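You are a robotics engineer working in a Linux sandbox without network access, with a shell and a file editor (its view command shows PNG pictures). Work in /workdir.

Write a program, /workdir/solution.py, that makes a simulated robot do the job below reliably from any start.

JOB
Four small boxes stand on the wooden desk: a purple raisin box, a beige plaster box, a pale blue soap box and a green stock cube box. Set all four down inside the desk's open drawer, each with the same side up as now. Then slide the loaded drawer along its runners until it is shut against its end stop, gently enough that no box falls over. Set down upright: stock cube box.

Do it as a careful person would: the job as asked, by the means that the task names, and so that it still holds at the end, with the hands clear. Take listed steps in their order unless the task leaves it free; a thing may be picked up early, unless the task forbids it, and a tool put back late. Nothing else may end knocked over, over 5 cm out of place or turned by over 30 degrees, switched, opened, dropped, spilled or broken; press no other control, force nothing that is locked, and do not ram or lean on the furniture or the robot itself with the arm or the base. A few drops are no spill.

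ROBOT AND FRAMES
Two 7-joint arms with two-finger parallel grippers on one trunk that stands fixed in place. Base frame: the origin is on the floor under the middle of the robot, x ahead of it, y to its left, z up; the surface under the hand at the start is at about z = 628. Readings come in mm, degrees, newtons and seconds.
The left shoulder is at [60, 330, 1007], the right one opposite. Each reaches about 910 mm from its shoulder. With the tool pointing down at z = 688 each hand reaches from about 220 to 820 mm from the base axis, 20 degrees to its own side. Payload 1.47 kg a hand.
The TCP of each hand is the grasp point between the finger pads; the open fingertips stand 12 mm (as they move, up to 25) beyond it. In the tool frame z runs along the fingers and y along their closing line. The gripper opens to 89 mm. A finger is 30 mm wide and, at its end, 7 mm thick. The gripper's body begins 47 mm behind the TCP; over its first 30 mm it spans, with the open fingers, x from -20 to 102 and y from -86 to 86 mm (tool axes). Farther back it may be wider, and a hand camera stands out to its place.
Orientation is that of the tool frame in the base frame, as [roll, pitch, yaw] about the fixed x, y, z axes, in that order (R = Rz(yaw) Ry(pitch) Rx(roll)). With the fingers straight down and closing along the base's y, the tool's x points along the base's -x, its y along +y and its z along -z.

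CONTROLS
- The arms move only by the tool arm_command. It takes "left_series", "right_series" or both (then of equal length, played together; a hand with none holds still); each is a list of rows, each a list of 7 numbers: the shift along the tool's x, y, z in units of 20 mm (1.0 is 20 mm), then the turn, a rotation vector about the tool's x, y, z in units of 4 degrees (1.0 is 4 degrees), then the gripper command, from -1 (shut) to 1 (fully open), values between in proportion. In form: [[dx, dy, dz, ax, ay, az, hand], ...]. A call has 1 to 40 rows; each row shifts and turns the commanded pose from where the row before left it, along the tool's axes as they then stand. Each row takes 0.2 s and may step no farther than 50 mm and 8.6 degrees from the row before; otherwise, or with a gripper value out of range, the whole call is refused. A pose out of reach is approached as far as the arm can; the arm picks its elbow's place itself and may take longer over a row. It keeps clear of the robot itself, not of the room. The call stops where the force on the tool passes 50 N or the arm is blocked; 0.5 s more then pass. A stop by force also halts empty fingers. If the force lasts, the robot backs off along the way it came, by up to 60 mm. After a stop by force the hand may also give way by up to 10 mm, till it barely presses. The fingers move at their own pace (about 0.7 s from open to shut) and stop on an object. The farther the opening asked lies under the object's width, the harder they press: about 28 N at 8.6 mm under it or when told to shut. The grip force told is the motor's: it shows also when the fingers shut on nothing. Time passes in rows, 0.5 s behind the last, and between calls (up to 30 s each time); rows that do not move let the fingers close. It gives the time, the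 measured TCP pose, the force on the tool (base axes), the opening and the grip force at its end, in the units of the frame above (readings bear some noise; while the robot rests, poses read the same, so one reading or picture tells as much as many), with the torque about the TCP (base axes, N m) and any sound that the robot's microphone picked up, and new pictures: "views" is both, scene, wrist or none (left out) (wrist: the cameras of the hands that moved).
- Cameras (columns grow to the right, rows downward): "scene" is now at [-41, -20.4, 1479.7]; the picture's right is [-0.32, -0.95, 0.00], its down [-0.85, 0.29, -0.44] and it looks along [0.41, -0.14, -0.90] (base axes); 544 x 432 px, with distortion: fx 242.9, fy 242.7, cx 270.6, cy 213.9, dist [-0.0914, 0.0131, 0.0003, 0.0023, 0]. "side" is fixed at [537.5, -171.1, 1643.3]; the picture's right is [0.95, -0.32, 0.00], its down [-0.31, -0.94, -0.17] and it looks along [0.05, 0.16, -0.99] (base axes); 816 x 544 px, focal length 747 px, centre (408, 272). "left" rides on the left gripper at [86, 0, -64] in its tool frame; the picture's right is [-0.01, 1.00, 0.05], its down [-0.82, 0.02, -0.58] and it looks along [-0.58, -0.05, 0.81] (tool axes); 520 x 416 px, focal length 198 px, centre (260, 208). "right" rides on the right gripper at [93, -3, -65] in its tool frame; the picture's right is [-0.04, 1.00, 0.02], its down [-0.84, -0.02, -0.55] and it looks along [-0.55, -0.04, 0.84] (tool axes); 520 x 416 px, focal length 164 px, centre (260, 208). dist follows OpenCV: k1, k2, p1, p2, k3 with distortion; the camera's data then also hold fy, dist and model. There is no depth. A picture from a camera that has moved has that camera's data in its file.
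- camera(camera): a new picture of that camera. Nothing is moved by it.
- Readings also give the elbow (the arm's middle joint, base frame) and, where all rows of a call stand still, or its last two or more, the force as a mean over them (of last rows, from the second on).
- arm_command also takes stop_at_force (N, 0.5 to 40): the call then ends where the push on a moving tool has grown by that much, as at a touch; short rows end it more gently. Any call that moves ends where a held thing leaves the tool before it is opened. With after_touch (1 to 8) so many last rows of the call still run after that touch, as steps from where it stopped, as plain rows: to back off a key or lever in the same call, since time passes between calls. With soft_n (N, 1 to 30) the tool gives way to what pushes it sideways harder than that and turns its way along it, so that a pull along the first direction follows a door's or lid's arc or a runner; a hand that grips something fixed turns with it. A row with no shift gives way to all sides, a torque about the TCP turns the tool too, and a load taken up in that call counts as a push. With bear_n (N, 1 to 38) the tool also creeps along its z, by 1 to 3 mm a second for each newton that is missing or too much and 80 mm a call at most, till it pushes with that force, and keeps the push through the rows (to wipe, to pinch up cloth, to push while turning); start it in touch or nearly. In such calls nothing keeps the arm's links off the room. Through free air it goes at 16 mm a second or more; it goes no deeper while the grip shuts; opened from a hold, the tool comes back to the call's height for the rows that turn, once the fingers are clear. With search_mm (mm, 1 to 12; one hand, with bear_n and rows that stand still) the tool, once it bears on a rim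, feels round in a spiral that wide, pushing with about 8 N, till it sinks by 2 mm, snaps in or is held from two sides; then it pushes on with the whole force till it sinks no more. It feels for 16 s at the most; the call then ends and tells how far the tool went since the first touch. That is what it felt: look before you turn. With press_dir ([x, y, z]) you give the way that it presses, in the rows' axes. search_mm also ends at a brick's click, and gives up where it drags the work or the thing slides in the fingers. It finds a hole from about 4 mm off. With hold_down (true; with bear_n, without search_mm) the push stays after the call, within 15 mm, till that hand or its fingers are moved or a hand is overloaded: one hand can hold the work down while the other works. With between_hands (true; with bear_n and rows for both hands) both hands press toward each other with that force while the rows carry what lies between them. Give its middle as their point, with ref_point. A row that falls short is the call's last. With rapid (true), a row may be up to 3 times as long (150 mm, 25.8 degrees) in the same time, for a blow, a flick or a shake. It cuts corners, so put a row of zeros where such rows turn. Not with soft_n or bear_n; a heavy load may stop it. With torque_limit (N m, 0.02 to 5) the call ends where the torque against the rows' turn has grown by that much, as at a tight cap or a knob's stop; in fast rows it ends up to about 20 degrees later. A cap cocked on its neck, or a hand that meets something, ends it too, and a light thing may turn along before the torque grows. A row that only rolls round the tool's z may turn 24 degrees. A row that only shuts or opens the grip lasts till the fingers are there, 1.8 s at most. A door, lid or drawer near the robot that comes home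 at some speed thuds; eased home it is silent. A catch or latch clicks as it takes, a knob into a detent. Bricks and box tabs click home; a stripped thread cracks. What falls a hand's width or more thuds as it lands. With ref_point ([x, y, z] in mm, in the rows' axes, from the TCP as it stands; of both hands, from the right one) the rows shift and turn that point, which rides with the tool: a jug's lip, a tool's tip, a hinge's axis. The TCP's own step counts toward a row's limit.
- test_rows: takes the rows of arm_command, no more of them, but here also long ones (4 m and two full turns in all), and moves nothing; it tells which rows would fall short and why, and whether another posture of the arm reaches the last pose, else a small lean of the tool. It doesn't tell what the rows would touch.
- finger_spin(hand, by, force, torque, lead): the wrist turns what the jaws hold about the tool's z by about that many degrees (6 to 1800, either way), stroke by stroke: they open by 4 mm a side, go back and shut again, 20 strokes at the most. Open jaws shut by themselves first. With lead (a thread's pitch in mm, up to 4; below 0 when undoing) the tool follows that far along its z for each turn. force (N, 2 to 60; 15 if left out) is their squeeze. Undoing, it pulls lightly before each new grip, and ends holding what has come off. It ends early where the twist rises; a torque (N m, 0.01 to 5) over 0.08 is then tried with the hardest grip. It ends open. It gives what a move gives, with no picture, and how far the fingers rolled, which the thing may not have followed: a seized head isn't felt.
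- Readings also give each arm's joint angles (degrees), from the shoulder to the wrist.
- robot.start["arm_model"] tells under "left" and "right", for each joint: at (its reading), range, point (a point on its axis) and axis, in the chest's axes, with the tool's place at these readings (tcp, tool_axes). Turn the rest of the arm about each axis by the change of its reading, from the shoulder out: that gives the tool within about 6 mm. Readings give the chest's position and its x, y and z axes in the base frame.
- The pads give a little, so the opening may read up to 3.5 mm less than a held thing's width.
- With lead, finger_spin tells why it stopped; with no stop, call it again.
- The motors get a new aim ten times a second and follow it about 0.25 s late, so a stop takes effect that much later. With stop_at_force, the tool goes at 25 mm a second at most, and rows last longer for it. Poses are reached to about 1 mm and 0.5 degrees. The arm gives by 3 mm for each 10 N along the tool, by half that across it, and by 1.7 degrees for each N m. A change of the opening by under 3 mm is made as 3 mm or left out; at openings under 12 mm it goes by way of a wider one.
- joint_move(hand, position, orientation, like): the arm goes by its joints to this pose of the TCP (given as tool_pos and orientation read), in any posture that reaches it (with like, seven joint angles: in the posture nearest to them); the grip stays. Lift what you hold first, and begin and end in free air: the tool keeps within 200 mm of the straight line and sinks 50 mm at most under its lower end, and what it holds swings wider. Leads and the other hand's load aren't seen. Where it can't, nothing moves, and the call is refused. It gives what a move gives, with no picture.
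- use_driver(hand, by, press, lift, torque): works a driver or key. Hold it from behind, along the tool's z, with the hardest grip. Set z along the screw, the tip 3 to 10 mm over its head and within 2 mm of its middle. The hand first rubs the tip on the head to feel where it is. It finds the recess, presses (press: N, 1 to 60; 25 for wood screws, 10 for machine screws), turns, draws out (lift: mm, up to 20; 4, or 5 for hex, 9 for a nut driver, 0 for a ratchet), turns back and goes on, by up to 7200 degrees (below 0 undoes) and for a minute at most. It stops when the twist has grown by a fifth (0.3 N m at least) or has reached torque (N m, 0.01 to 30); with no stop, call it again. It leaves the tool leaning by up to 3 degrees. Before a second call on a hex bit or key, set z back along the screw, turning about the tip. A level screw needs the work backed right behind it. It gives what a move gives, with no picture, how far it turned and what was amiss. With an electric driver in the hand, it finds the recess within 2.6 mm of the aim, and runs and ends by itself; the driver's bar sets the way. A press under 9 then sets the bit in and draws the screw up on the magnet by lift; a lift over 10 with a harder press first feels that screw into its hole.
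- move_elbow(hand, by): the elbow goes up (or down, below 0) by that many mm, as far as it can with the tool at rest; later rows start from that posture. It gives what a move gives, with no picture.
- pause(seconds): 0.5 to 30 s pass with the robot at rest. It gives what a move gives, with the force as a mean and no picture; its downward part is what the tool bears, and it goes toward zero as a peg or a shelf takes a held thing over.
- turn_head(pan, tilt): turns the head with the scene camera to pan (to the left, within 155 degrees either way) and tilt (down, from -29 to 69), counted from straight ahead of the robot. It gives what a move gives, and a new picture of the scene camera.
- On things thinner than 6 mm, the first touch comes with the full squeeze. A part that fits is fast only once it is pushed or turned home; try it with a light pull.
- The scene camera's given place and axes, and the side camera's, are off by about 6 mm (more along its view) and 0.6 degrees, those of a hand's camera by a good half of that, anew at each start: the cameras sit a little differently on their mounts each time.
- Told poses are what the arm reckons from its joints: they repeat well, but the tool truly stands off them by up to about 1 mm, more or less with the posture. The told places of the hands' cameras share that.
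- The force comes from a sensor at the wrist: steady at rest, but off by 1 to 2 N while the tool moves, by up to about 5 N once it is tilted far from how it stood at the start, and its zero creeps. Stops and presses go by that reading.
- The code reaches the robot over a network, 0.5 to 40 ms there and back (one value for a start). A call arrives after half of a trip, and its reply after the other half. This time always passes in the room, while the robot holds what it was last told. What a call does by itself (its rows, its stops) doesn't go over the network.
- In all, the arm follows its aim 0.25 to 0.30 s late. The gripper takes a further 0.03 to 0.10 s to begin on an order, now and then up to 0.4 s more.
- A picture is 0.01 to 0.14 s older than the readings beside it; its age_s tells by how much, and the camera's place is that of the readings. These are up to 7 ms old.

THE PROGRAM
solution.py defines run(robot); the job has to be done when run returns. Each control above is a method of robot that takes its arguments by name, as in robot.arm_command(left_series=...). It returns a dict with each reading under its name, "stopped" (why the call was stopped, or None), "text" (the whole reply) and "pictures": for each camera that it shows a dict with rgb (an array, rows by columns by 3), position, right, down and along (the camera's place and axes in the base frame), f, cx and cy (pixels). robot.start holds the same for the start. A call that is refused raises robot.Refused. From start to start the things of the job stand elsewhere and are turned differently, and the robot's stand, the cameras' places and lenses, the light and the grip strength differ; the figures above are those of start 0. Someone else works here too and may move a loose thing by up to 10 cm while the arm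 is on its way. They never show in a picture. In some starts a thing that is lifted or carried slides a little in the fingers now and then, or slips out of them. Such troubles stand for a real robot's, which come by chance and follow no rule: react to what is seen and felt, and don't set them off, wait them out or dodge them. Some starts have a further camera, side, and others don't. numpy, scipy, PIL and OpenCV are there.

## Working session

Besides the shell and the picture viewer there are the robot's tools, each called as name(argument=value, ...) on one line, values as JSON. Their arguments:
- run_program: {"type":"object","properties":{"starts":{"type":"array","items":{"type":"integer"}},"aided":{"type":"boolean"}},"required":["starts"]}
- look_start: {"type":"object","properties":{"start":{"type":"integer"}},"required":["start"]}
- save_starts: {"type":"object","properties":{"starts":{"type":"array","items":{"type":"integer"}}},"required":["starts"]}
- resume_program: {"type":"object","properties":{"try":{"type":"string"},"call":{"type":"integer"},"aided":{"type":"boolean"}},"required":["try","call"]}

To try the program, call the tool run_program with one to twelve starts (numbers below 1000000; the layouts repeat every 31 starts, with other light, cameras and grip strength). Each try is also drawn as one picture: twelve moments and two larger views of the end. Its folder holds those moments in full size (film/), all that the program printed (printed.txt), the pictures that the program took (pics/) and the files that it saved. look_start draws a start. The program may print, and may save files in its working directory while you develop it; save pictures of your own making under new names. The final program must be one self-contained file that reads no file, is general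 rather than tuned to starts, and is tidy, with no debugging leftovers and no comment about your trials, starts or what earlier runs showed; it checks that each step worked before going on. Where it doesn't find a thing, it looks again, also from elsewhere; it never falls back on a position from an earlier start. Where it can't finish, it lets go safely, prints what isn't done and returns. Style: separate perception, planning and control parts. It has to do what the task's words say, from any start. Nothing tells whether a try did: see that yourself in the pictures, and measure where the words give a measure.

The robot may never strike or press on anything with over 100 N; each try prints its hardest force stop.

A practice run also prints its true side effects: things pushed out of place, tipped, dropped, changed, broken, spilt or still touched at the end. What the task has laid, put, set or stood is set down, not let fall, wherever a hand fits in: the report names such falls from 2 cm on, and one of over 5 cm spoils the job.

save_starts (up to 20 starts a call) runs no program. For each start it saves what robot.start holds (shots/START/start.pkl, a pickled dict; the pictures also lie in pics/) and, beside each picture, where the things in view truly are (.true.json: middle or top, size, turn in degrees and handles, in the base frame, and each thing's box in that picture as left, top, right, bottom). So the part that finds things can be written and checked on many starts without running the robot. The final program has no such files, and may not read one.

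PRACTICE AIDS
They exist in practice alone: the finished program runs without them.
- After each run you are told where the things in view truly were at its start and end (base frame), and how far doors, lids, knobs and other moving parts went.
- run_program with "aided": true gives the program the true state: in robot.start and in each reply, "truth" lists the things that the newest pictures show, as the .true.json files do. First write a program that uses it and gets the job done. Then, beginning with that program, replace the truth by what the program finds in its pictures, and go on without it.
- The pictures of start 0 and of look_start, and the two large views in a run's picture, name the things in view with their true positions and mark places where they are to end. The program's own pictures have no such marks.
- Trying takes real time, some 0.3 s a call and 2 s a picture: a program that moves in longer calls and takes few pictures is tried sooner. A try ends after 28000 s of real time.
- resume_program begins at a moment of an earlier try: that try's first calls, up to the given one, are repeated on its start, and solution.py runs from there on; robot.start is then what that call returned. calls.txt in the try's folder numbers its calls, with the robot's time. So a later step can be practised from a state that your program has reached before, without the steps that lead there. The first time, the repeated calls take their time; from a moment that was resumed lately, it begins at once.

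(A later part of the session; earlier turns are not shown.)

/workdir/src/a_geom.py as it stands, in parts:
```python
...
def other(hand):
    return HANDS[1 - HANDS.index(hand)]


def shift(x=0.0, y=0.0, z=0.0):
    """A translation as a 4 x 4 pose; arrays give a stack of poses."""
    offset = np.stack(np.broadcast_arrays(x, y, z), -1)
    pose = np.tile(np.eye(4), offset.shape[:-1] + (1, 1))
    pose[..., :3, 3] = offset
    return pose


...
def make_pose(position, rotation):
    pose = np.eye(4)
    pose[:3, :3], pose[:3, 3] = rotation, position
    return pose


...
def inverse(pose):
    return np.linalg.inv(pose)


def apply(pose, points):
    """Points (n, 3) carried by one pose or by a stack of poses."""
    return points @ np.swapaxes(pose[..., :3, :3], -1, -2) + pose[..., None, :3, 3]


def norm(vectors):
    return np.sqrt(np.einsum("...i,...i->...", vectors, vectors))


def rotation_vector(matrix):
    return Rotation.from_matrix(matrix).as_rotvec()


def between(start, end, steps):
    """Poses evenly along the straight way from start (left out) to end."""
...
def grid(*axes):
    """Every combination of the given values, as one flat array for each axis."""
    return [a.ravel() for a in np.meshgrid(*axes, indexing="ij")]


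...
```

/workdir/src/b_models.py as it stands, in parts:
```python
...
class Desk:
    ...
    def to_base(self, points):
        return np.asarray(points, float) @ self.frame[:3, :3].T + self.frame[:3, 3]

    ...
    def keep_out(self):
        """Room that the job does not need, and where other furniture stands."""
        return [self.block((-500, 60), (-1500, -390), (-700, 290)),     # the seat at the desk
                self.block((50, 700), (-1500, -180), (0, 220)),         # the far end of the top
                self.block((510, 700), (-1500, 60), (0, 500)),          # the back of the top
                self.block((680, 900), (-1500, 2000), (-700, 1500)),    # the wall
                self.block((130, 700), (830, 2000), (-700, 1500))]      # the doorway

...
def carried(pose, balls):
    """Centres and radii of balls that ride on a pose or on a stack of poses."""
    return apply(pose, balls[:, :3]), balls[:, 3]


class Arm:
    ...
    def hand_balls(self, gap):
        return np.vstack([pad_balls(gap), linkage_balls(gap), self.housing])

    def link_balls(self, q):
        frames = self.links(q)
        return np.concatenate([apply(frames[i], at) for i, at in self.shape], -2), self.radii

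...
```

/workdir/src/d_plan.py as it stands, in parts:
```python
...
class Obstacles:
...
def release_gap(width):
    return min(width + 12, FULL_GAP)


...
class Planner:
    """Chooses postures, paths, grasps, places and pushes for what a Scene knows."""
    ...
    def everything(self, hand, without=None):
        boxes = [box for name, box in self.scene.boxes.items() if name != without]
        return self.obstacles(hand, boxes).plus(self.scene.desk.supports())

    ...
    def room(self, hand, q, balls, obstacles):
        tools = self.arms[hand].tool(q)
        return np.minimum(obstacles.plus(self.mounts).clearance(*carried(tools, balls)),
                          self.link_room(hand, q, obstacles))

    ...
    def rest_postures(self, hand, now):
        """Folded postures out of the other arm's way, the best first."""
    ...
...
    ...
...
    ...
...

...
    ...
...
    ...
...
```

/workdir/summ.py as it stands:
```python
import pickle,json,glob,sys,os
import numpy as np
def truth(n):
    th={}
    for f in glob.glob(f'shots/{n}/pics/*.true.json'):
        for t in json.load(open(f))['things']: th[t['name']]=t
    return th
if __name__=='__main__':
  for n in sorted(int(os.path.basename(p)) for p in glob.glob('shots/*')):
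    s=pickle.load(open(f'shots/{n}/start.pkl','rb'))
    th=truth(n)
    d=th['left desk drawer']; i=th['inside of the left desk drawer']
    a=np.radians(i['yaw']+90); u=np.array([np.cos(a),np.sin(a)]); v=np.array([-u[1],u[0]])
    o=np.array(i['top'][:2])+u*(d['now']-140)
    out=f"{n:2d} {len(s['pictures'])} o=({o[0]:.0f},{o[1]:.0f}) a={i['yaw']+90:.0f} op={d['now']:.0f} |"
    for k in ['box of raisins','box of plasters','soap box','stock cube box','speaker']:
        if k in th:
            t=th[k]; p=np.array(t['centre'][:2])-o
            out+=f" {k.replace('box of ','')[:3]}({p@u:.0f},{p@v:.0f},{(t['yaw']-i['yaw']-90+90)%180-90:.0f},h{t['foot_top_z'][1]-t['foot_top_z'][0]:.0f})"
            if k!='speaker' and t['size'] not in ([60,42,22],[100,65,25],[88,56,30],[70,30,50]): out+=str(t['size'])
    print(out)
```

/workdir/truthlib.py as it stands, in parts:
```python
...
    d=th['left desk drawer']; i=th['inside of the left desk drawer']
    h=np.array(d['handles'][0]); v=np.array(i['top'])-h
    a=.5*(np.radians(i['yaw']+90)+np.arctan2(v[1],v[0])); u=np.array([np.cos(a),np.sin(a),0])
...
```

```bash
        q = np.tile(np.radians([0.0, -42, 0, 135, 0, 87, 0]), (6, 1))
        q[:, 0] = arm.sense * outward * np.radians([35, 20, 5, -10, -25, -40])
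        q[:, 6] = np.clip(now[6], -90 * DEG, 90 * DEG)
        return q[self.room(hand, q, arm.hand_balls(FULL_GAP), self.everything(hand)) > 35]

    # ---- Looking ----

    def viewpoints(self, hand, now, view, eye, targets):
        """Postures that show the targets to a hand's camera from near the eye, the best first.

        `view` is any picture of that camera with the fingers open.
        """
        arm = self.arms[hand]
        inward = (arm.shoulder - eye) * (1, 1, 0)
        back, spin, pitch = grid(np.arange(0, 281, 40.0), np.arange(0, 360, 20) * DEG,
                                 np.radians([8, 20, 32]))
        eyes = eye + back[:, None] * inward / norm(inward)
        along = targets.mean(0) - eyes
        along /= norm(along)[:, None]
        right = np.cross(np.c_[np.cos(spin), np.sin(spin), 0 * spin], along)
        right /= norm(right)[:, None]
        cameras = shift(*eyes.T)
        cameras[:, :3, :3] = np.stack([right, np.cross(along, right), along], -1)
        cameras = cameras @ turn(X, -pitch)
        shown = view.shows(apply(view.pose @ inverse(cameras), targets)).mean(1)
        tools = cameras @ inverse(arm.lens)
        q, reached = arm.solve(tools)
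        cost = (12 * (1 - shown) + back / 50 + 2 * (1 + tools[:, 2, 2]) + arm.strain(q)
                + 0.25 * np.abs(q - now).max(1))
        q, cost = q[reached], cost[reached]
        clear = self.room(hand, q, arm.hand_balls(FULL_GAP), self.everything(hand)) > 22
        return q[clear][np.argsort(cost[clear])]

    # ---- Picking and placing ----

    def reaches(self, hand, tools, rise, costs, balls, obstacles):
        """A Reach for each tool pose that the arm can sink to by `rise`, under its index."""
        arm = self.arms[hand]
        solid = obstacles.plus(self.scene.desk.supports())
        q, reached = arm.solve(tools)
        index = np.flatnonzero(reached)
        index = index[self.link_room(hand, q[index], solid) > 0]
        if not len(index):
            return {}
        q, tools = q[index], tools[index]
        above = shift(z=rise) @ tools
        standoff = self._standoffs(above, balls, solid)
        ways = [shift(z=rise * share) @ tools for share in (0.33, 0.67)] + [above, standoff]
        postures, through = arm.follow(q, ways)
        through &= self.room(hand, postures[-1], balls, solid) > 5
        strain = np.maximum(arm.strain(q), arm.strain(postures[-1]))
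        return {i: Reach(tools[k], above[k], standoff[k], postures[-1, k], costs[i] + strain[k])
                for k, i in enumerate(index) if through[k]}

    @staticmethod
    def _standoffs(poses, balls, obstacles):
        """The poses, each moved a little aside if it is too near something to travel from."""
        tight = obstacles.clearance(*carried(poses, balls)) < TRAVEL_ROOM
        bearing = np.arange(8) * np.pi / 4
        aside = shift(20 * np.cos(bearing), 20 * np.sin(bearing), 5) @ poses[tight][:, None]
        best = obstacles.clearance(*carried(aside, balls)).argmax(1)
        poses = poses.copy()
        poses[tight] = aside[np.arange(len(best)), best]
        return poses

    def grasps(self, hand, box, neighbours):
        """The ways in which a hand can pick up a box, the best first."""
        arm, desk = self.arms[hand], self.scene.desk
        obstacles = self.obstacles(hand, neighbours)
        floors = Obstacles(desk.supports())
        rise = 2 * box.half[2] + 40
        if desk.holds(box):
            obstacles, rise = obstacles.plus([desk.top()]), max(rise, 95)
        found = []
        for quarter in range(4):
            tools, holds, cost, width, span = side_grips(box, quarter)
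            wrists = tools[:, :3, 3] - 247 * tools[:, :3, 2]
            usable = (span < FULL_GAP - 9) & (norm(wrists - arm.shoulder) < 725)
            if not box.right_way_up:
                usable &= [righting(box, hold) is not None for hold in holds]
            usable[usable] = floors.clearance(*carried(tools[usable], arm.housing)) > 6
            order = np.flatnonzero(usable)[np.argsort(cost[usable], kind="stable")]
            for part in np.split(order, range(180, len(order), 180)):
                if not len(part) or (found and cost[part[0]] > found[0].reach.cost + 1):
                    break
                gaps, room = self._openings(arm, tools[part], width, span[part], obstacles)
                part, gaps, room = part[room > 1], gaps[room > 1], room[room > 1]
                if not len(part):
                    continue
                reaches = self.reaches(hand, tools[part], rise, cost[part] + squeeze_cost(room, 9),
                                       arm.hand_balls(FULL_GAP), obstacles.plus([box]))
                found += [Grasp(hand, box, reach, holds[part[k]], width, gaps[k], room[k])
                          for k, reach in reaches.items()]
                found.sort(key=lambda grasp: grasp.reach.cost)
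        return found

    @staticmethod
    def _openings(arm, tools, width, span, obstacles):
        """For each tool pose, the opening with most room on both sides of the fingers."""
        gaps = np.unique(np.minimum(width + np.array([5, 8, 12, 17, 24, 32]), FULL_GAP))
        outside = [obstacles.clearance(*carried(tools, np.vstack([pad_balls(g), linkage_balls(g)])))
                   for g in gaps]
        room = np.minimum(outside, (gaps[:, None] - span) / 2)
        housing = obstacles.clearance(*carried(tools, arm.housing)) - 2
        return gaps[room.argmax(0)], np.minimum(room.max(0), housing)

    def places(self, grasp, stored, count=700):
        """Places on the drawer's floor for a gripped box, beside the stored ones."""
        arm, desk, box = self.arms[grasp.hand], self.scene.desk, grasp.box
        roll = righting(box, grasp.hold)
        roll = np.eye(4) if roll is None else roll
        half, up = np.abs(roll[:3, :3]) @ box.half, roll[:3, :3] @ box.up
        yaw = self.random.integers(24, size=count) * 15 * DEG
        yaw[::2] = self.random.integers(4, size=len(yaw[::2])) * 90 * DEG
        extent = np.abs(turn(Z, yaw)[:, :2, :3]) @ half + 9
        low, high = np.array(desk.inside).T
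        spare = high - low - 2 * extent
        spot = low + extent + self.random.random((count, 2)) * spare
        poses = desk.frame @ level_pose(*spot.T, desk.floor + half[2], yaw)
        tools = poses @ roll @ inverse(grasp.hold)
        hand = arm.hand_balls(release_gap(grasp.width))
        balls = np.vstack([hand, self.load_balls(grasp)])
        obstacles = self.obstacles(grasp.hand, stored).plus([desk.top()])
        room = obstacles.clearance(*carried(tools, balls))
        gripping = arm.hand_balls(grasp.width - 2)
        off_floor = Obstacles(desk.supports()[1:]).clearance(*carried(tools, gripping))
        good = np.flatnonzero((spare.min(1) > 0) & (room > 4) & (off_floor > 0.5))
        if not len(good):
            return []
        cost = squeeze_cost(room, 18) / 2 + 0.3 * np.abs(np.sin(2 * yaw))
        reaches = self.reaches(grasp.hand, tools[good], 95, cost[good], balls, obstacles)
        for reach in reaches.values():
            reach.cost += 0.25 * np.abs(reach.posture - grasp.reach.posture).max()
        return [Place(Box(poses[good[k]], half, box.name, up), reach)
                for k, reach in reaches.items()]

    @staticmethod
    def load_balls(grasp):
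        return np.column_stack(carried(grasp.hold, outline_balls(grasp.box.half)))

    def pick_order(self, waiting, stored, hands, last_hand):
        """Grasps for as many of the waiting boxes as can be had, with their possible places.

        The easiest box goes first, which makes room for the fingers at its neighbours.
        """
        waiting, order, options = list(waiting), [], {}
        while waiting:
            for box in waiting:
                if box.name not in options:
                    near = [b for b in waiting + stored if b is not box]
                    options[box.name] = [g for hand in hands for g in self.grasps(hand, box, near)]
            ranked = sorted((g for box in waiting for g in options[box.name]),
                            key=lambda g: g.reach.cost + 1.0 * (g.hand != last_hand))
            choice = self._first_with_places(ranked, stored)
            if choice is None:
                break
            order.append(choice)
            taken, last_hand = choice[0].box, choice[0].hand
            waiting = [box for box in waiting if box is not taken]
            options = {box.name: options[box.name] for box in waiting
                       if taken.distance(box.pose[:3, 3]) > 170}
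        return order

    def _first_with_places(self, grasps, stored):
        """The first grasp that leaves a good choice of places, else the one that leaves most."""
        tried, best = [], None
        for grasp in grasps:
            if any(g.box is grasp.box and g.hand == grasp.hand
                   and np.abs(g.hold[:3, :3] - grasp.hold[:3, :3]).max() < 0.1
                   and norm(g.hold[:3, 3] - grasp.hold[:3, 3]) < 15 for g in tried):
                continue
            tried.append(grasp)
            places = self.places(grasp, stored)
            if places and (best is None or len(places) > 2 * len(best[1])):
                best = grasp, places
            if len(places) >= 30 or len(tried) >= (8 if best else 30):
                break
        return best

    def arrange(self, order):
        """Places for the first box of an order, best for the boxes that follow first."""
        beam = [(0.0, [])]
        for grasp, places in order:
            hand = self.arms[grasp.hand].hand_balls(release_gap(grasp.width))
            centres, radii = carried(np.array([place.reach.tool for place in places]),
                                     np.vstack([hand, self.load_balls(grasp)]))
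            low = centres[0, :, 2] - radii < self.scene.desk.frame[2, 3]
            own, rooms, grown = np.array([place.reach.cost for place in places]), {}, []
            for total, chosen in beam:
                room = np.full(len(places), FAR)
                for place in chosen:
                    if id(place) not in rooms:
                        rooms[id(place)] = Obstacles([place.box]).clearance(centres[:, low], radii[low])
                    room = np.minimum(room, rooms[id(place)])
                cost = total + own + squeeze_cost(room, 18) / 2
                free = [i for i in np.argsort(cost) if room[i] > 5]
                grown += [(cost[i], chosen + [places[i]])
                          for i in self._spread(places, free, 5 if chosen else 24)]
            if not grown:
                break
            beam = sorted(grown, key=lambda entry: entry[0])[:120]
        firsts = {id(chosen[0]): chosen[0] for _, chosen in beam if chosen}
        return list(firsts.values())

    @staticmethod
    def _spread(places, ranked, count):
        """The first few of the ranked places that lie well apart."""
        spots = np.array([place.box.pose[:3, 3] for place in places])
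        ranked, picked = np.array(ranked, int), []
        while len(ranked) and len(picked) < count:
            picked.append(ranked[0])
            ranked = ranked[norm(spots[ranked] - spots[ranked[0]]) > 35]
        return picked

    # ---- Pushing the drawer ----

    def strokes(self, hand, now, until):
        """Ways to push the drawer from where it stands to an opening, the best first."""
        arm, desk = self.arms[hand], self.scene.desk
        tilt, bearing, spin, across, depth = grid(
            np.radians([12, 28, 42, 52]), np.radians([-50, -25, 0, 25, 50]),
            np.arange(0, 360, 30) * DEG, (-170, -110, -55, 55, 110, 170), (35, 62))
        touch = turn(Z, bearing) @ turn(Y, -tilt) @ turn(Z, spin) @ DOWN
        pads, radii = carried(touch, pad_balls(0))
        foremost = pads[np.arange(len(pads)), pads[..., 0].argmax(1)]
        target = np.c_[np.full(len(pads), desk.RECESS - radii[0]), across, desk.front_top - depth]
        touch = shift(*(target - foremost).T) @ touch

        ended = replace(desk, opening=until)
        behind_pads = np.vstack([linkage_balls(0), arm.housing])
        balls = arm.hand_balls(0)
        at_end = desk.frame @ shift(-until) @ touch
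        start = desk.frame @ shift(-desk.opening - Stroke.LEAD) @ touch
        obstacles = self.everything(hand)
        room = np.minimum.reduce([
            Obstacles([ended.top(), ended.knob()]).clearance(*carried(at_end, balls)),
            Obstacles([ended.front()]).clearance(*carried(at_end, behind_pads)) + 8,
            obstacles.plus(self.mounts).clearance(*carried(start, balls))])
        good = np.flatnonzero(room > 10)
        if not len(good):
            return []
        q, reached = arm.solve(start[good])
        good, q = good[reached], q[reached]
        if not len(good):
            return []
        ways = [desk.frame @ shift(-opening) @ touch[good]
                for opening in np.linspace(desk.opening, until - 20, 9)]
        postures, through = arm.follow(q, ways)
        postures = np.concatenate([q[None], postures])
        through &= self.link_room(hand, postures, obstacles).min(0) > 10
        cost = (arm.strain(postures).max(0) + squeeze_cost(room[good], 20) / 2
                + np.abs(across[good]) / 100 + np.abs(bearing[good]) + np.abs(np.sin(spin[good]))
                + 0.2 * np.abs(q - now).max(1))
        return [Stroke(hand, touch[good[k]], until, q[k], cost[k])
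                for k in np.argsort(cost) if through[k]]
E
cat > dev.py <<'E'
import pickle,time,glob,json,sys,os
for f in sorted(glob.glob('/workdir/src/[a-f]_*.py')): exec(compile(open(f).read(),f,'exec'))
from summ import truth
np.set_printoptions(precision=1,suppress=True,linewidth=200)
exec(open('/workdir/truthlib.py').read())
def start(n): return pickle.load(open(f'/workdir/shots/{n}/start.pkl','rb'))
E
cat > truthlib.py <<'E'
TN={"raisin box":'box of raisins',"plaster box":'box of plasters',"soap box":'soap box',"stock cube box":'stock cube box'}
def true_desk(th):
    d=th['left desk drawer']; i=th['inside of the left desk drawer']
    h=np.array(d['handles'][0]); v=np.array(i['top'])-h
    a=.5*(np.radians(i['yaw']+90)+np.arctan2(v[1],v[0])); u=np.array([np.cos(a),np.sin(a),0])
    o=np.array(i['top'])+u*(d['now']-200)+[0,0,108]
    return Desk(level_pose(*o,a),d['now'])
def true_box(th,name):
    t=th[TN[name]]
    return Box(level_pose(*t['centre'],t['yaw']*DEG),np.array(t['size'])/2,name)
def true_speaker(th,desk):
    if 'speaker' in th:
        t=th['speaker']; h=t['foot_top_z'][1]-t['foot_top_z'][0]
        return Block(level_pose(*t['centre'],t['yaw']*DEG),np.array([55,65,95.] if h>150 else [55,95,65.]))
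    return Block(desk.frame@level_pose(145,-88,95,-82*DEG),np.array([55,65,95.]))
def true_clutter(th,desk):
    sp=true_speaker(th,desk); fr=desk.frame@shift(0,-200,0)
    x,y=np.meshgrid(np.arange(0,500,2.),np.arange(0,480,2.),indexing='ij')
    return Clutter(fr,2.,sp.distance(apply(fr,np.stack([x,y,0*x+60],-1).reshape(-1,3))).reshape(x.shape))
E
cat > tplan.py <<'E'
from dev import *
from types import SimpleNamespace as NS
def mk(n):
    st=start(n); th=truth(n)
    chest=make_pose(st['chest position'],np.array(st['chest axes']).T); arms={}
    for h in HANDS:
        T=make_pose(st[h+'_tool_pos'],Rotation.from_euler('xyz',st[h+'_orientation'],degrees=True).as_matrix()); p=st['pictures'][h]
        arms[h]=Arm(st['arm_model'][h],chest,inverse(T)@make_pose(p['position'],np.c_[p['right'],p['down'],p['along']]))
    desk=true_desk(th)
    sc=NS(desk=desk,boxes={k:true_box(th,k) for k in TN},clutter=true_clutter(th,desk))
    P=Planner(arms,sc); P.idle={h:arms[h].rest for h in HANDS}
    return P,sc,arms
if __name__=='__main__':
  for n in (map(int,sys.argv[1:]) if sys.argv[1:] else range(31)):
    P,sc,arms=mk(n); t0=time.time(); hands=[]
    for h in HANDS:
        for q in P.rest_postures(h,P.idle[h]):
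            if P.room(h,P.idle[h][None],arms[h].hand_balls(89),P.everything(h))[0]>0 and P.path(h,P.idle[h],q,arms[h].hand_balls(89),P.everything(h)): P.idle[h]=q; hands.append(h); break
    t1=time.time()
    order=P.pick_order(sc.boxes.values(),[],hands,None); t2=time.time()
    pl=P.arrange(order); t3=time.time()
    o=f"{n:2d} {''.join(h[0] for h in hands)} t={t1-t0:.1f},{t2-t1:.1f},{t3-t2:.1f} "
    for g,p in order: o+=f"| {g.box.name[:3]} {g.hand[0]} c{g.reach.cost:.1f} t{np.degrees(np.arccos(-g.reach.tool[2,2].clip(-1,1))):.0f} r{g.room:.0f} n{len(p)} "
    for h in hands:
        s=P.strokes(h,P.idle[h],0); o+=f" {h[0]}{len(s)}"+(f"/{s[0].cost:.1f}" if s else '')
    print(o,'MISSING' if len(order)<4 else '',f'{time.time()-t3:.1f}')
E
export OMP_NUM_THREADS=1; python3 tplan.py
```

```text
 0 lr t=0.0,4.8,0.3 | sto l c0.8 t14 r8 n299 | rai l c0.0 t0 r16 n293 | soa l c1.1 t14 r13 n185 | pla r c5.5 t22 r10 n424  l0 r0  0.2
 1 lr t=0.0,3.6,0.2 | sto l c0.0 t0 r16 n442 | rai l c0.0 t0 r16 n364 | pla l c0.1 t7 r12 n389 | soa l c1.8 t28 r8 n120  l60/1.8 r0  0.3
 2 lr t=0.0,4.5,0.1 | rai l c0.0 t0 r16 n153 | sto l c0.2 t7 r16 n386 | pla l c0.5 t21 r12 n163 | soa l c0.7 t7 r10 n60  l0 r0  0.2
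 3 lr t=0.2,3.5,0.2 | rai r c0.0 t0 r16 n254 | soa r c0.0 t0 r16 n226 | sto r c0.0 t0 r16 n347 | pla r c0.2 t14 r12 n235  l0 r125/1.6  0.3
 4 lr t=0.0,3.4,0.2 | rai l c0.0 t0 r12 n352 | pla l c0.0 t0 r12 n358 | sto l c0.0 t0 r16 n413 | soa l c0.9 t14 r13 n134  l85/1.6 r0  0.3
 5 lr t=0.0,4.7,0.2 | pla r c0.0 t0 r12 n344 | rai r c0.0 t0 r16 n350 | soa r c0.2 t0 r9 n364 | sto r c2.5 t36 r12 n275  l0 r97/1.8  0.2
 6 lr t=0.0,3.9,0.1 | sto r c0.0 t0 r16 n352 | soa r c0.0 t0 r16 n220 | rai r c0.0 t0 r16 n217 | pla r c0.5 t14 r12 n215  l0 r133/1.7  0.2
 7 lr t=0.0,3.5,0.1 | rai l c0.0 t0 r16 n237 | sto l c0.0 t0 r16 n329 | pla l c0.0 t0 r12 n178 | soa l c0.7 t21 r9 n59  l62/1.6 r0  0.3
 8 r t=0.0,2.6,0.0 | pla r c0.0 t0 r12 n35 | soa r c1.2 t21 r15 n31 | sto r c6.3 t45 r16 n111 | rai r c6.9 t37 r13 n11  r73/1.9  0.1
 9 lr t=0.3,3.8,0.1 | rai r c0.0 t0 r16 n130 | soa r c0.0 t0 r16 n98 | sto r c0.0 t0 r16 n254 | pla r c0.1 t7 r12 n115  l0 r130/1.6  0.3
10 lr t=0.0,4.8,0.2 | pla l c0.0 t0 r12 n392 | soa l c0.1 t7 r16 n306 | sto l c0.2 t14 r16 n505 | rai l c2.7 t36 r16 n200  l0 r0  0.2
11 lr t=0.0,3.3,0.1 | rai l c0.0 t0 r16 n138 | sto l c0.0 t0 r16 n214 | soa l c6.4 t7 r5 n224 | pla l c0.0 t0 r12 n85  l36/1.9 r0  0.3
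12 lr t=0.0,3.6,0.1 | rai l c0.0 t0 r16 n297 | soa l c0.1 t7 r16 n208 | sto l c2.1 t36 r16 n93 | pla l c2.8 t45 r12 n43  l38/2.4 r26/2.8  0.3
13 lr t=0.0,4.7,0.1 | pla l c0.1 t7 r12 n354 | soa l c0.4 t14 r11 n139 | sto l c1.9 t7 r9 n332 | rai l c10.2 t54 r11 n76  l13/2.8 r16/2.1  0.3
14 lr t=0.0,3.5,0.0 | rai l c0.0 t0 r16 n79 | sto l c0.2 t14 r16 n134 | soa l c1.1 t28 r16 n43 | pla l c11.4 t37 r7 n15  l61/1.8 r24/3.2  0.3
15 lr t=0.0,3.5,0.2 | rai l c0.0 t0 r16 n363 | sto l c0.0 t0 r16 n427 | pla l c0.0 t0 r12 n364 | soa l c0.9 t14 r13 n170  l62/1.9 r0  0.3
16 lr t=0.0,4.0,0.1 | rai l c0.0 t0 r16 n243 | pla l c0.1 t7 r12 n92 | soa l c0.8 t7 r10 n109 | sto l c3.3 t36 r9 n151  l15/2.7 r20/2.3  0.3
17 lr t=0.0,3.2,0.3 | rai l c0.0 t0 r16 n380 | pla l c0.0 t0 r12 n373 | sto l c0.0 t0 r16 n434 | soa l c0.9 t14 r13 n193  l63/1.9 r0  0.3
18 lr t=0.0,4.5,0.2 | pla r c0.0 t0 r12 n169 | soa r c0.2 t0 r8 n225 | sto r c0.9 t28 r16 n369 | rai l c0.6 t21 r16 n302  l0 r0  0.2
19 lr t=0.0,4.9,0.3 | rai r c0.0 t0 r16 n375 | sto r c0.0 t0 r16 n428 | soa r c0.4 t14 r8 n232 | pla l c0.2 t14 r12 n393  l0 r0  0.2
20 lr t=0.0,4.6,0.0 | rai l c0.0 t0 r12 n123 | sto l c0.0 t0 r16 n256 | soa l c0.5 t0 r11 n155 | pla r c4.6 t11 r10 n6  l2/4.7 r8/2.4  0.2
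21 lr t=0.0,3.9,0.0 | sto r c0.3 t14 r16 n184 | rai r c2.5 t45 r15 n32 | pla r c3.0 t36 r12 n22 | soa r c2.2 t28 r14 n28  l0 r61/2.2  0.3
22 lr t=0.0,4.2,0.2 | sto l c0.0 t0 r16 n272 | pla l c0.0 t0 r12 n252 | rai l c0.0 t0 r16 n243 | soa l c0.9 t14 r14 n124  l12/3.1 r2/6.1  0.3
23 lr t=0.0,5.4,0.0 | sto l c0.0 t0 r16 n135 | pla l c0.0 t0 r12 n67 | rai l c0.9 t7 r14 n38 | soa r c0.9 t14 r13 n56  l40/1.8 r79/1.8  0.3
24 lr t=0.0,4.8,0.1 | rai l c0.0 t0 r12 n334 | sto l c1.1 t28 r16 n147 | pla r c5.8 t37 r10 n196 | soa r c9.8 t21 r4 n83  l0 r0  0.2
25 lr t=0.0,3.9,0.1 | rai l c0.0 t0 r16 n180 | sto l c0.0 t0 r16 n215 | pla l c0.0 t0 r11 n163 | soa l c4.7 t11 r9 n107  l15/2.7 r0  0.3
26 lr t=0.0,4.5,0.2 | rai l c0.0 t0 r16 n403 | sto l c0.0 t0 r16 n471 | soa l c0.0 t0 r12 n420  l0 r1/6.3 MISSING 0.3
27 lr t=0.0,4.6,0.0 | sto l c0.0 t0 r16 n309 | soa l c0.0 t0 r14 n180 | rai l c1.1 t28 r16 n37 | pla l c6.8 t37 r10 n10  l6/3.5 r6/2.9  0.3
28 lr t=0.0,5.0,0.3 | soa r c0.0 t0 r16 n385 | pla r c0.0 t0 r12 n385 | sto r c0.9 t28 r16 n430 | rai r c1.3 t21 r14 n331  l0 r97/1.8  0.3
29 lr t=0.0,3.4,0.2 | rai l c0.0 t0 r16 n332 | pla l c0.0 t0 r12 n300 | sto l c0.0 t0 r16 n390 | soa l c0.9 t14 r13 n117  l60/1.7 r0  0.3
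30 lr t=0.0,4.0,0.0 | rai r c0.0 t0 r16 n105 | sto r c0.2 t14 r16 n138 | soa r c0.9 t14 r13 n49 | pla l c4.8 t36 r12 n3  l6/3.7 r81/2.3  0.3
```

```bash
cd /workdir; df -h . | tail -1; cat > src/c_percept.py <<'E'


# ======================================================================================
# Perception
# ======================================================================================

def camera_pose(picture):
    axes = np.c_[picture["right"], picture["down"], picture["along"]]
    return make_pose(picture["position"], Rotation.from_matrix(axes).as_matrix())


class View:
    """One picture, with its camera and with the robot's own parts masked out."""

    STRIDE = 4

    def __init__(self, camera, picture, robot_balls, tool=None, gap=None):
        self.camera, self.tool, self.gap = camera, tool, gap
        self.told = self.pose = camera_pose(picture)
        self.focal = np.array([picture["f"], picture.get("fy", picture["f"])])
        self.centre = np.array([picture["cx"], picture["cy"]]) - 0.5
        self.distortion = np.array(picture.get("dist", np.zeros(5)), float)
        self.rgb = np.asarray(picture["rgb"], np.float32)
        self.size = np.array(self.rgb.shape[1::-1])
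        self.unmasked = self._unmasked(robot_balls)

    @property
    def eye(self):
        return self.pose[:3, 3]

    def _unmasked(self, balls):
        columns, rows = (np.arange(0, n, self.STRIDE) + self.STRIDE / 2 for n in self.size)
        flat = (np.stack(np.meshgrid(columns, rows), -1) - self.centre) / self.focal
        rays = cv2.undistortPoints(flat.reshape(-1, 1, 2), np.eye(3), self.distortion)[:, 0]
        rays = np.c_[rays, np.ones(len(rays))]
        centres, radii = apply(inverse(self.pose), balls[:, :3]), balls[:, 3] + 3
        edge = np.sqrt(np.maximum(norm(centres) ** 2 - radii ** 2, 0))
        hit = (rays / norm(rays)[:, None]) @ centres[edge > 0].T > edge[edge > 0]
        return ~hit.any(1).reshape(flat.shape[:2])

    def project(self, points, pose=None):
        """Pixel places of points; those behind or far beside the camera land off the picture."""
        pose = self.pose if pose is None else pose
        local = (points - pose[:3, 3]) @ pose[:3, :3]
        flat = local[..., :2] / np.maximum(local[..., 2:], 1e-3)
        if self.distortion.any():
            k1, k2, p1, p2, k3 = self.distortion
            x, y = np.moveaxis(np.clip(flat, -2, 2), -1, 0)
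            r = x * x + y * y
            bend = np.stack([2 * p1 * x * y + p2 * (r + 2 * x * x),
                             2 * p2 * x * y + p1 * (r + 2 * y * y)], -1)
            scale = 1 + r * (k1 + r * (k2 + r * k3))
            flat = np.where(r[..., None] < 4, flat * scale[..., None] + bend, flat)
        return np.clip(flat, -50, 50) * self.focal + self.centre

    def open_at(self, pixels):
        inside = ((pixels > 2) & (pixels < self.size - 3)).all(-1)
        cells = (np.clip(pixels, 0, self.size - 1) / self.STRIDE).astype(int)
        return inside & self.unmasked[cells[..., 1], cells[..., 0]]

    def shows(self, points):
        return self.open_at(self.project(points))
E
cat > src/e_control.py <<'E'


# ======================================================================================
# Control
# ======================================================================================

class Trouble(Exception):
    """A step did not go as planned."""


class Body:
    """The robot's readings and motions, in poses, postures and views."""

    MOST_ROWS = 38

    def __init__(self, robot):
        self.robot, self.reading = robot, dict(robot.start)
        chest = make_pose(self.reading["chest position"], np.array(self.reading["chest axes"]).T)
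        self.arms, self.asked_gap = {}, {}
        for hand in HANDS:
            lens = inverse(self.tool(hand)) @ camera_pose(robot.start["pictures"][hand])
            self.arms[hand] = Arm(robot.start["arm_model"][hand], chest, lens)
            self.asked_gap[hand] = self.gap(hand)

    def _call(self, control, **arguments):
        """Runs a control and gives the reason why it was stopped, if any."""
        try:
            reply = getattr(self.robot, control)(**arguments)
        except self.robot.Refused as refusal:
            raise Trouble(f"{control} was refused: {refusal}") from refusal
        self.reading.update(reply)
        return reply["stopped"]

    def tool(self, hand):
        rotation = Rotation.from_euler("xyz", self.reading[f"{hand}_orientation"], degrees=True)
        return make_pose(self.reading[f"{hand}_tool_pos"], rotation.as_matrix())

    def posture(self, hand):
        return np.radians(self.reading[f"{hand}_joint angles"])

    def gap(self, hand):
        return self.reading[f"{hand}_finger_gap"]

    def force(self, hand):
        return np.array(self.reading[f"{hand}_force"])

    def holds(self, hand):
        """Whether something keeps the fingers from the opening that they were asked for."""
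        return (self.gap(hand) > self.asked_gap[hand] + 2.5
                and self.reading[f"{hand}_grip_force"] > 6)

    def view(self, camera, picture):
        balls = []
        for hand, arm in self.arms.items():
            balls += [np.column_stack(arm.link_balls(self.posture(hand))),
                      np.column_stack(carried(self.tool(hand), arm.hand_balls(self.gap(hand)))),
                      [(*(arm.shoulder - drop * Z), 60) for drop in (70, 140, 210)]]
        mount = (self.tool(camera), self.gap(camera)) if camera in HANDS else ()
        return View(camera, picture, np.vstack(balls), *mount)

    def look(self, camera):
        """A picture taken once the robot has come to rest."""
        self.rest()
        self._call("camera", camera=camera)
        return self.view(camera, self.reading["pictures"][camera])

    def look_around(self, pan_degrees, tilt_degrees):
        self._call("turn_head", pan=pan_degrees, tilt=tilt_degrees)
        return self.look("scene")

    def rest(self):
        self._call("pause", seconds=0.5)

    def swing(self, hand, q):
        """Goes to a posture by the joints."""
        tool = self.arms[hand].tool(q)
        angles = Rotation.from_matrix(tool[:3, :3]).as_euler("xyz", degrees=True)
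        return self._call("joint_move", hand=hand, position=tool[:3, 3].tolist(),
                          orientation=angles.tolist(), like=np.degrees(q).tolist())

    def slide(self, hand, goal, speed=100.0, **limits):
        """Goes straight to a pose, at `speed` mm a second."""
        start = self.tool(hand)
        way = inverse(start) @ goal
        length = max(norm(way[:3, 3]), 200 * norm(rotation_vector(way[:3, :3])))
        poses = between(start, goal, int(length / (0.2 * speed)) + 1)
        steps = inverse(np.concatenate([start[None], poses[:-1]])) @ poses
        rows = np.c_[steps[:, :3, 3] / 20, rotation_vector(steps[:, :3, :3]) / (4 * DEG)]
        for part in np.array_split(rows, len(rows) // self.MOST_ROWS + 1):
            stopped = self._play(hand, part, **limits)
            if stopped:
                return stopped
        return None

    def set_gap(self, hand, gap):
        self.asked_gap[hand] = float(np.clip(gap, 0, FULL_GAP))
        return self._play(hand, np.zeros((2, 6)))

    def _play(self, hand, rows, **limits):
        grip = min(2 * self.asked_gap[hand] / FULL_GAP - 1, 1.0)
        series = [row + [grip] for row in rows.tolist()]
        return self._call("arm_command", **{f"{hand}_series": series}, **limits)
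E
cat > aided_job.py <<'E'

import pickle,time
exec(open('/workdir/truthlib.py').read())
class TScene:
    def __init__(self): self.th={}; self.clutter=None; self.boxes={}
    def take(self,truth):
        for t in (truth['things'] if isinstance(truth,dict) else truth): self.th[t['name']]=t
        if 'left desk drawer' in self.th:
            if not hasattr(self,'desk'): self.desk=true_desk(self.th)
            self.desk.opening=self.th['left desk drawer']['now']
        self.boxes={k:true_box(self.th,k) for k in TN if TN[k] in self.th}
def run(robot):
    B=Body(robot); sc=TScene(); sc.take(robot.start['truth']); P=Planner(B.arms,sc); log=[]
    for c,p in robot.start['pictures'].items(): log.append(('start',c,p,{k:v for k,v in B.reading.items() if k!='pictures'},dict(sc.th)))
    v0={h:B.view(h,robot.start['pictures'][h]) for h in HANDS}
    def say(*a): print(f"[{B.reading['t']:.0f}]",*a)
    def look(h,tag):
        v=B.look(h); sc.take(B.reading['truth'])
        log.append((tag,h,B.reading['pictures'][h],{k:v for k,v in B.reading.items() if k!='pictures'},dict(sc.th)))
    def go(h,q,balls=None,without=None):
        P.idle={k:B.posture(k) for k in HANDS}
        b=B.arms[h].hand_balls(B.gap(h))
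        if balls is not None: b=np.vstack([b,balls])
        if P.room(h,B.posture(h)[None],b,P.everything(h,without))[0]<-5: say('stuck',h); return False
        path=P.path(h,B.posture(h),q,b,P.everything(h,without))
        if path is None: say('no path'); return False
        for w in path:
            t0=B.reading['t']; q0=B.posture(h)
            s=B.swing(h,w)
            e=np.degrees(np.abs(B.posture(h)-w).max())
            if s or e>2: say('swing',s,round(e,1),np.degrees(w).round(),round(B.reading['t']-t0,1),np.degrees(np.abs(w-q0).max()).round())
            if s: raise Trouble(s)
        return True
    def park(h):
        P.idle={k:B.posture(k) for k in HANDS}
        for q in P.rest_postures(h,B.posture(h)):
            if np.abs(q-B.posture(h)).max()<.05 or go(h,q): return True
    def view(h,eye,xs,ys,z,tag):
        P.idle={k:B.posture(k) for k in HANDS}
        tg=sc.desk.to_base(np.array(grid(np.linspace(*xs,6),np.linspace(*ys,6),[z])).T)
        for q in P.viewpoints(h,B.posture(h),v0[h],sc.desk.to_base(eye),tg)[:3]:
            if go(h,q): look(h,tag); return
    try:
        c=sc.desk.to_base([60,100,0]); h=min(HANDS,key=lambda k:norm(B.arms[k].shoulder-c))
        if P.room(h,B.posture(h)[None],B.arms[h].hand_balls(89),Obstacles(sc.desk.keep_out()))[0]<0: h=other(h)
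        hands=[h]+([other(h)] if park(other(h)) else [])
        view(h,(50,150,340),(-200,330),(-100,300),0,'sv')
        view(h,(-120,30,300),(-300,50),(-230,230),-40,'sv')
        view(h,(270,170,300),(0,350),(-100,290),0,'sv')
        sc.clutter=true_clutter(sc.th,sc.desk)
        for it in range(8):
            stored=[b for b in sc.boxes.values() if sc.desk.holds(b)]; waiting=[b for b in sc.boxes.values() if not sc.desk.holds(b)]
            if not waiting: break
            P.idle={k:B.posture(k) for k in HANDS}
            r=P.rest_postures(h,B.posture(h))
            if len(r): P.idle[h]=r[0]
            order=P.pick_order(waiting,stored,hands,h)
            if not order: say('no grasp'); break
            g=order[0][0]; places=P.arrange(order); nm=g.box.name
            say('plan',nm,g.hand,'cost %.1f tilt %.0f room %.1f gap %.0f'%(g.reach.cost,np.degrees(np.arccos(-g.reach.tool[2,2].clip(-1,1))),g.room,g.gap))
            if g.hand!=h: park(h); h=g.hand
            try:
                if not go(h,g.reach.posture): break
                look(h,'hover '+nm)
                if norm(sc.boxes[nm].pose[:3,3]-g.box.pose[:3,3])>3: say('MOVED',sc.boxes[nm].pose[:3,3]-g.box.pose[:3,3]); continue
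                B.asked_gap[h]=g.gap; s=B.slide(h,g.reach.above); B.rest()
                s=B.slide(h,g.reach.tool,25,stop_at_force=6); say('down',s,(B.tool(h)-g.reach.tool)[:3,3].round(1),B.force(h))
                B.set_gap(h,g.width-9); say('grip',B.gap(h),g.width,B.reading[h+'_grip_force'],B.force(h),(B.tool(h)-g.reach.tool)[:3,3].round(1))
                s=B.slide(h,g.reach.above,60) or B.slide(h,g.reach.standoff,60); say('lift',s,B.gap(h),B.force(h))
                look(h,'held '+nm); say(sc.th[TN[nm]])
                if not B.holds(h): raise Trouble('lost')
                for p in places[:3]:
                    if go(h,p.reach.posture,P.load_balls(g),nm): break
                else: say('cannot carry'); break
                look(h,'held2 '+nm); say(sc.th[TN[nm]],(B.tool(h)@g.hold)[:3,3].round(1))
                B.slide(h,p.reach.above)
                s=B.slide(h,shift(z=10)@p.reach.tool,25,stop_at_force=5) or B.slide(h,shift(z=-6)@p.reach.tool,7,stop_at_force=3)
                say('set',s,(B.tool(h)-p.reach.tool)[:3,3].round(1),B.force(h))
                B.set_gap(h,release_gap(g.width))
                s=B.slide(h,p.reach.above,70) or B.slide(h,p.reach.standoff); B.set_gap(h,FULL_GAP)
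                look(h,'placed '+nm); say('placed',s,(sc.boxes[nm].pose-p.box.pose)[:3,3].round(1),sc.th[TN[nm]]['tilt'])
            except Trouble as e:
                say('TROUBLE',e); B.set_gap(h,FULL_GAP); look(h,'trouble'); view(h,(50,150,340),(-200,330),(-100,300),0,'sv2'); say(sc.th[TN[nm]])
        view(h,(-120,30,260),(-300,50),(-230,230),-40,'check')
        for it in range(3):
            P.idle={k:B.posture(k) for k in HANDS}
            r=P.rest_postures(h,B.posture(h))
            if len(r): P.idle[h]=r[0]
            for until in (0,90):
                ss=sorted([s for k in hands for s in P.strokes(k,B.posture(k),until)],key=lambda s:s.cost+(s.hand!=h))
                if ss: break
            s=ss[0]; say('stroke',s.hand,until,round(s.cost,1),s.touch[:3,2].round(2),s.touch[:3,3].round())
            if s.hand!=h: park(h); h=s.hand
            B.set_gap(h,0)
            if not go(h,s.posture): break
            st=B.slide(h,s.tool(sc.desk,sc.desk.opening-5),20); say(st,B.force(h))
            st=B.slide(h,s.tool(sc.desk,max(until,15)),40); say(st,B.force(h),sc.desk.local(B.tool(h)[:3,3])-s.touch[:3,3])
            if until==0:
                st=B.slide(h,s.tool(sc.desk,-18),8,stop_at_force=15); say(st,B.force(h),sc.desk.local(B.tool(h)[:3,3])-s.touch[:3,3]); print(B.reading['text'][-300:])
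            B.slide(h,s.tool(sc.desk,until+40),40)
            view(h,(-220,30,160),(-120,50),(-230,230),-40,'shut'); say('opening',sc.desk.opening)
            if sc.desk.opening<1: break
    finally:
        pickle.dump(log,open('log.pkl','wb'))
E
cat src/[a-e]_*.py aided_job.py > solution.py
```

```text
/dev/vda        252G  1.6G   80G   2% /
```

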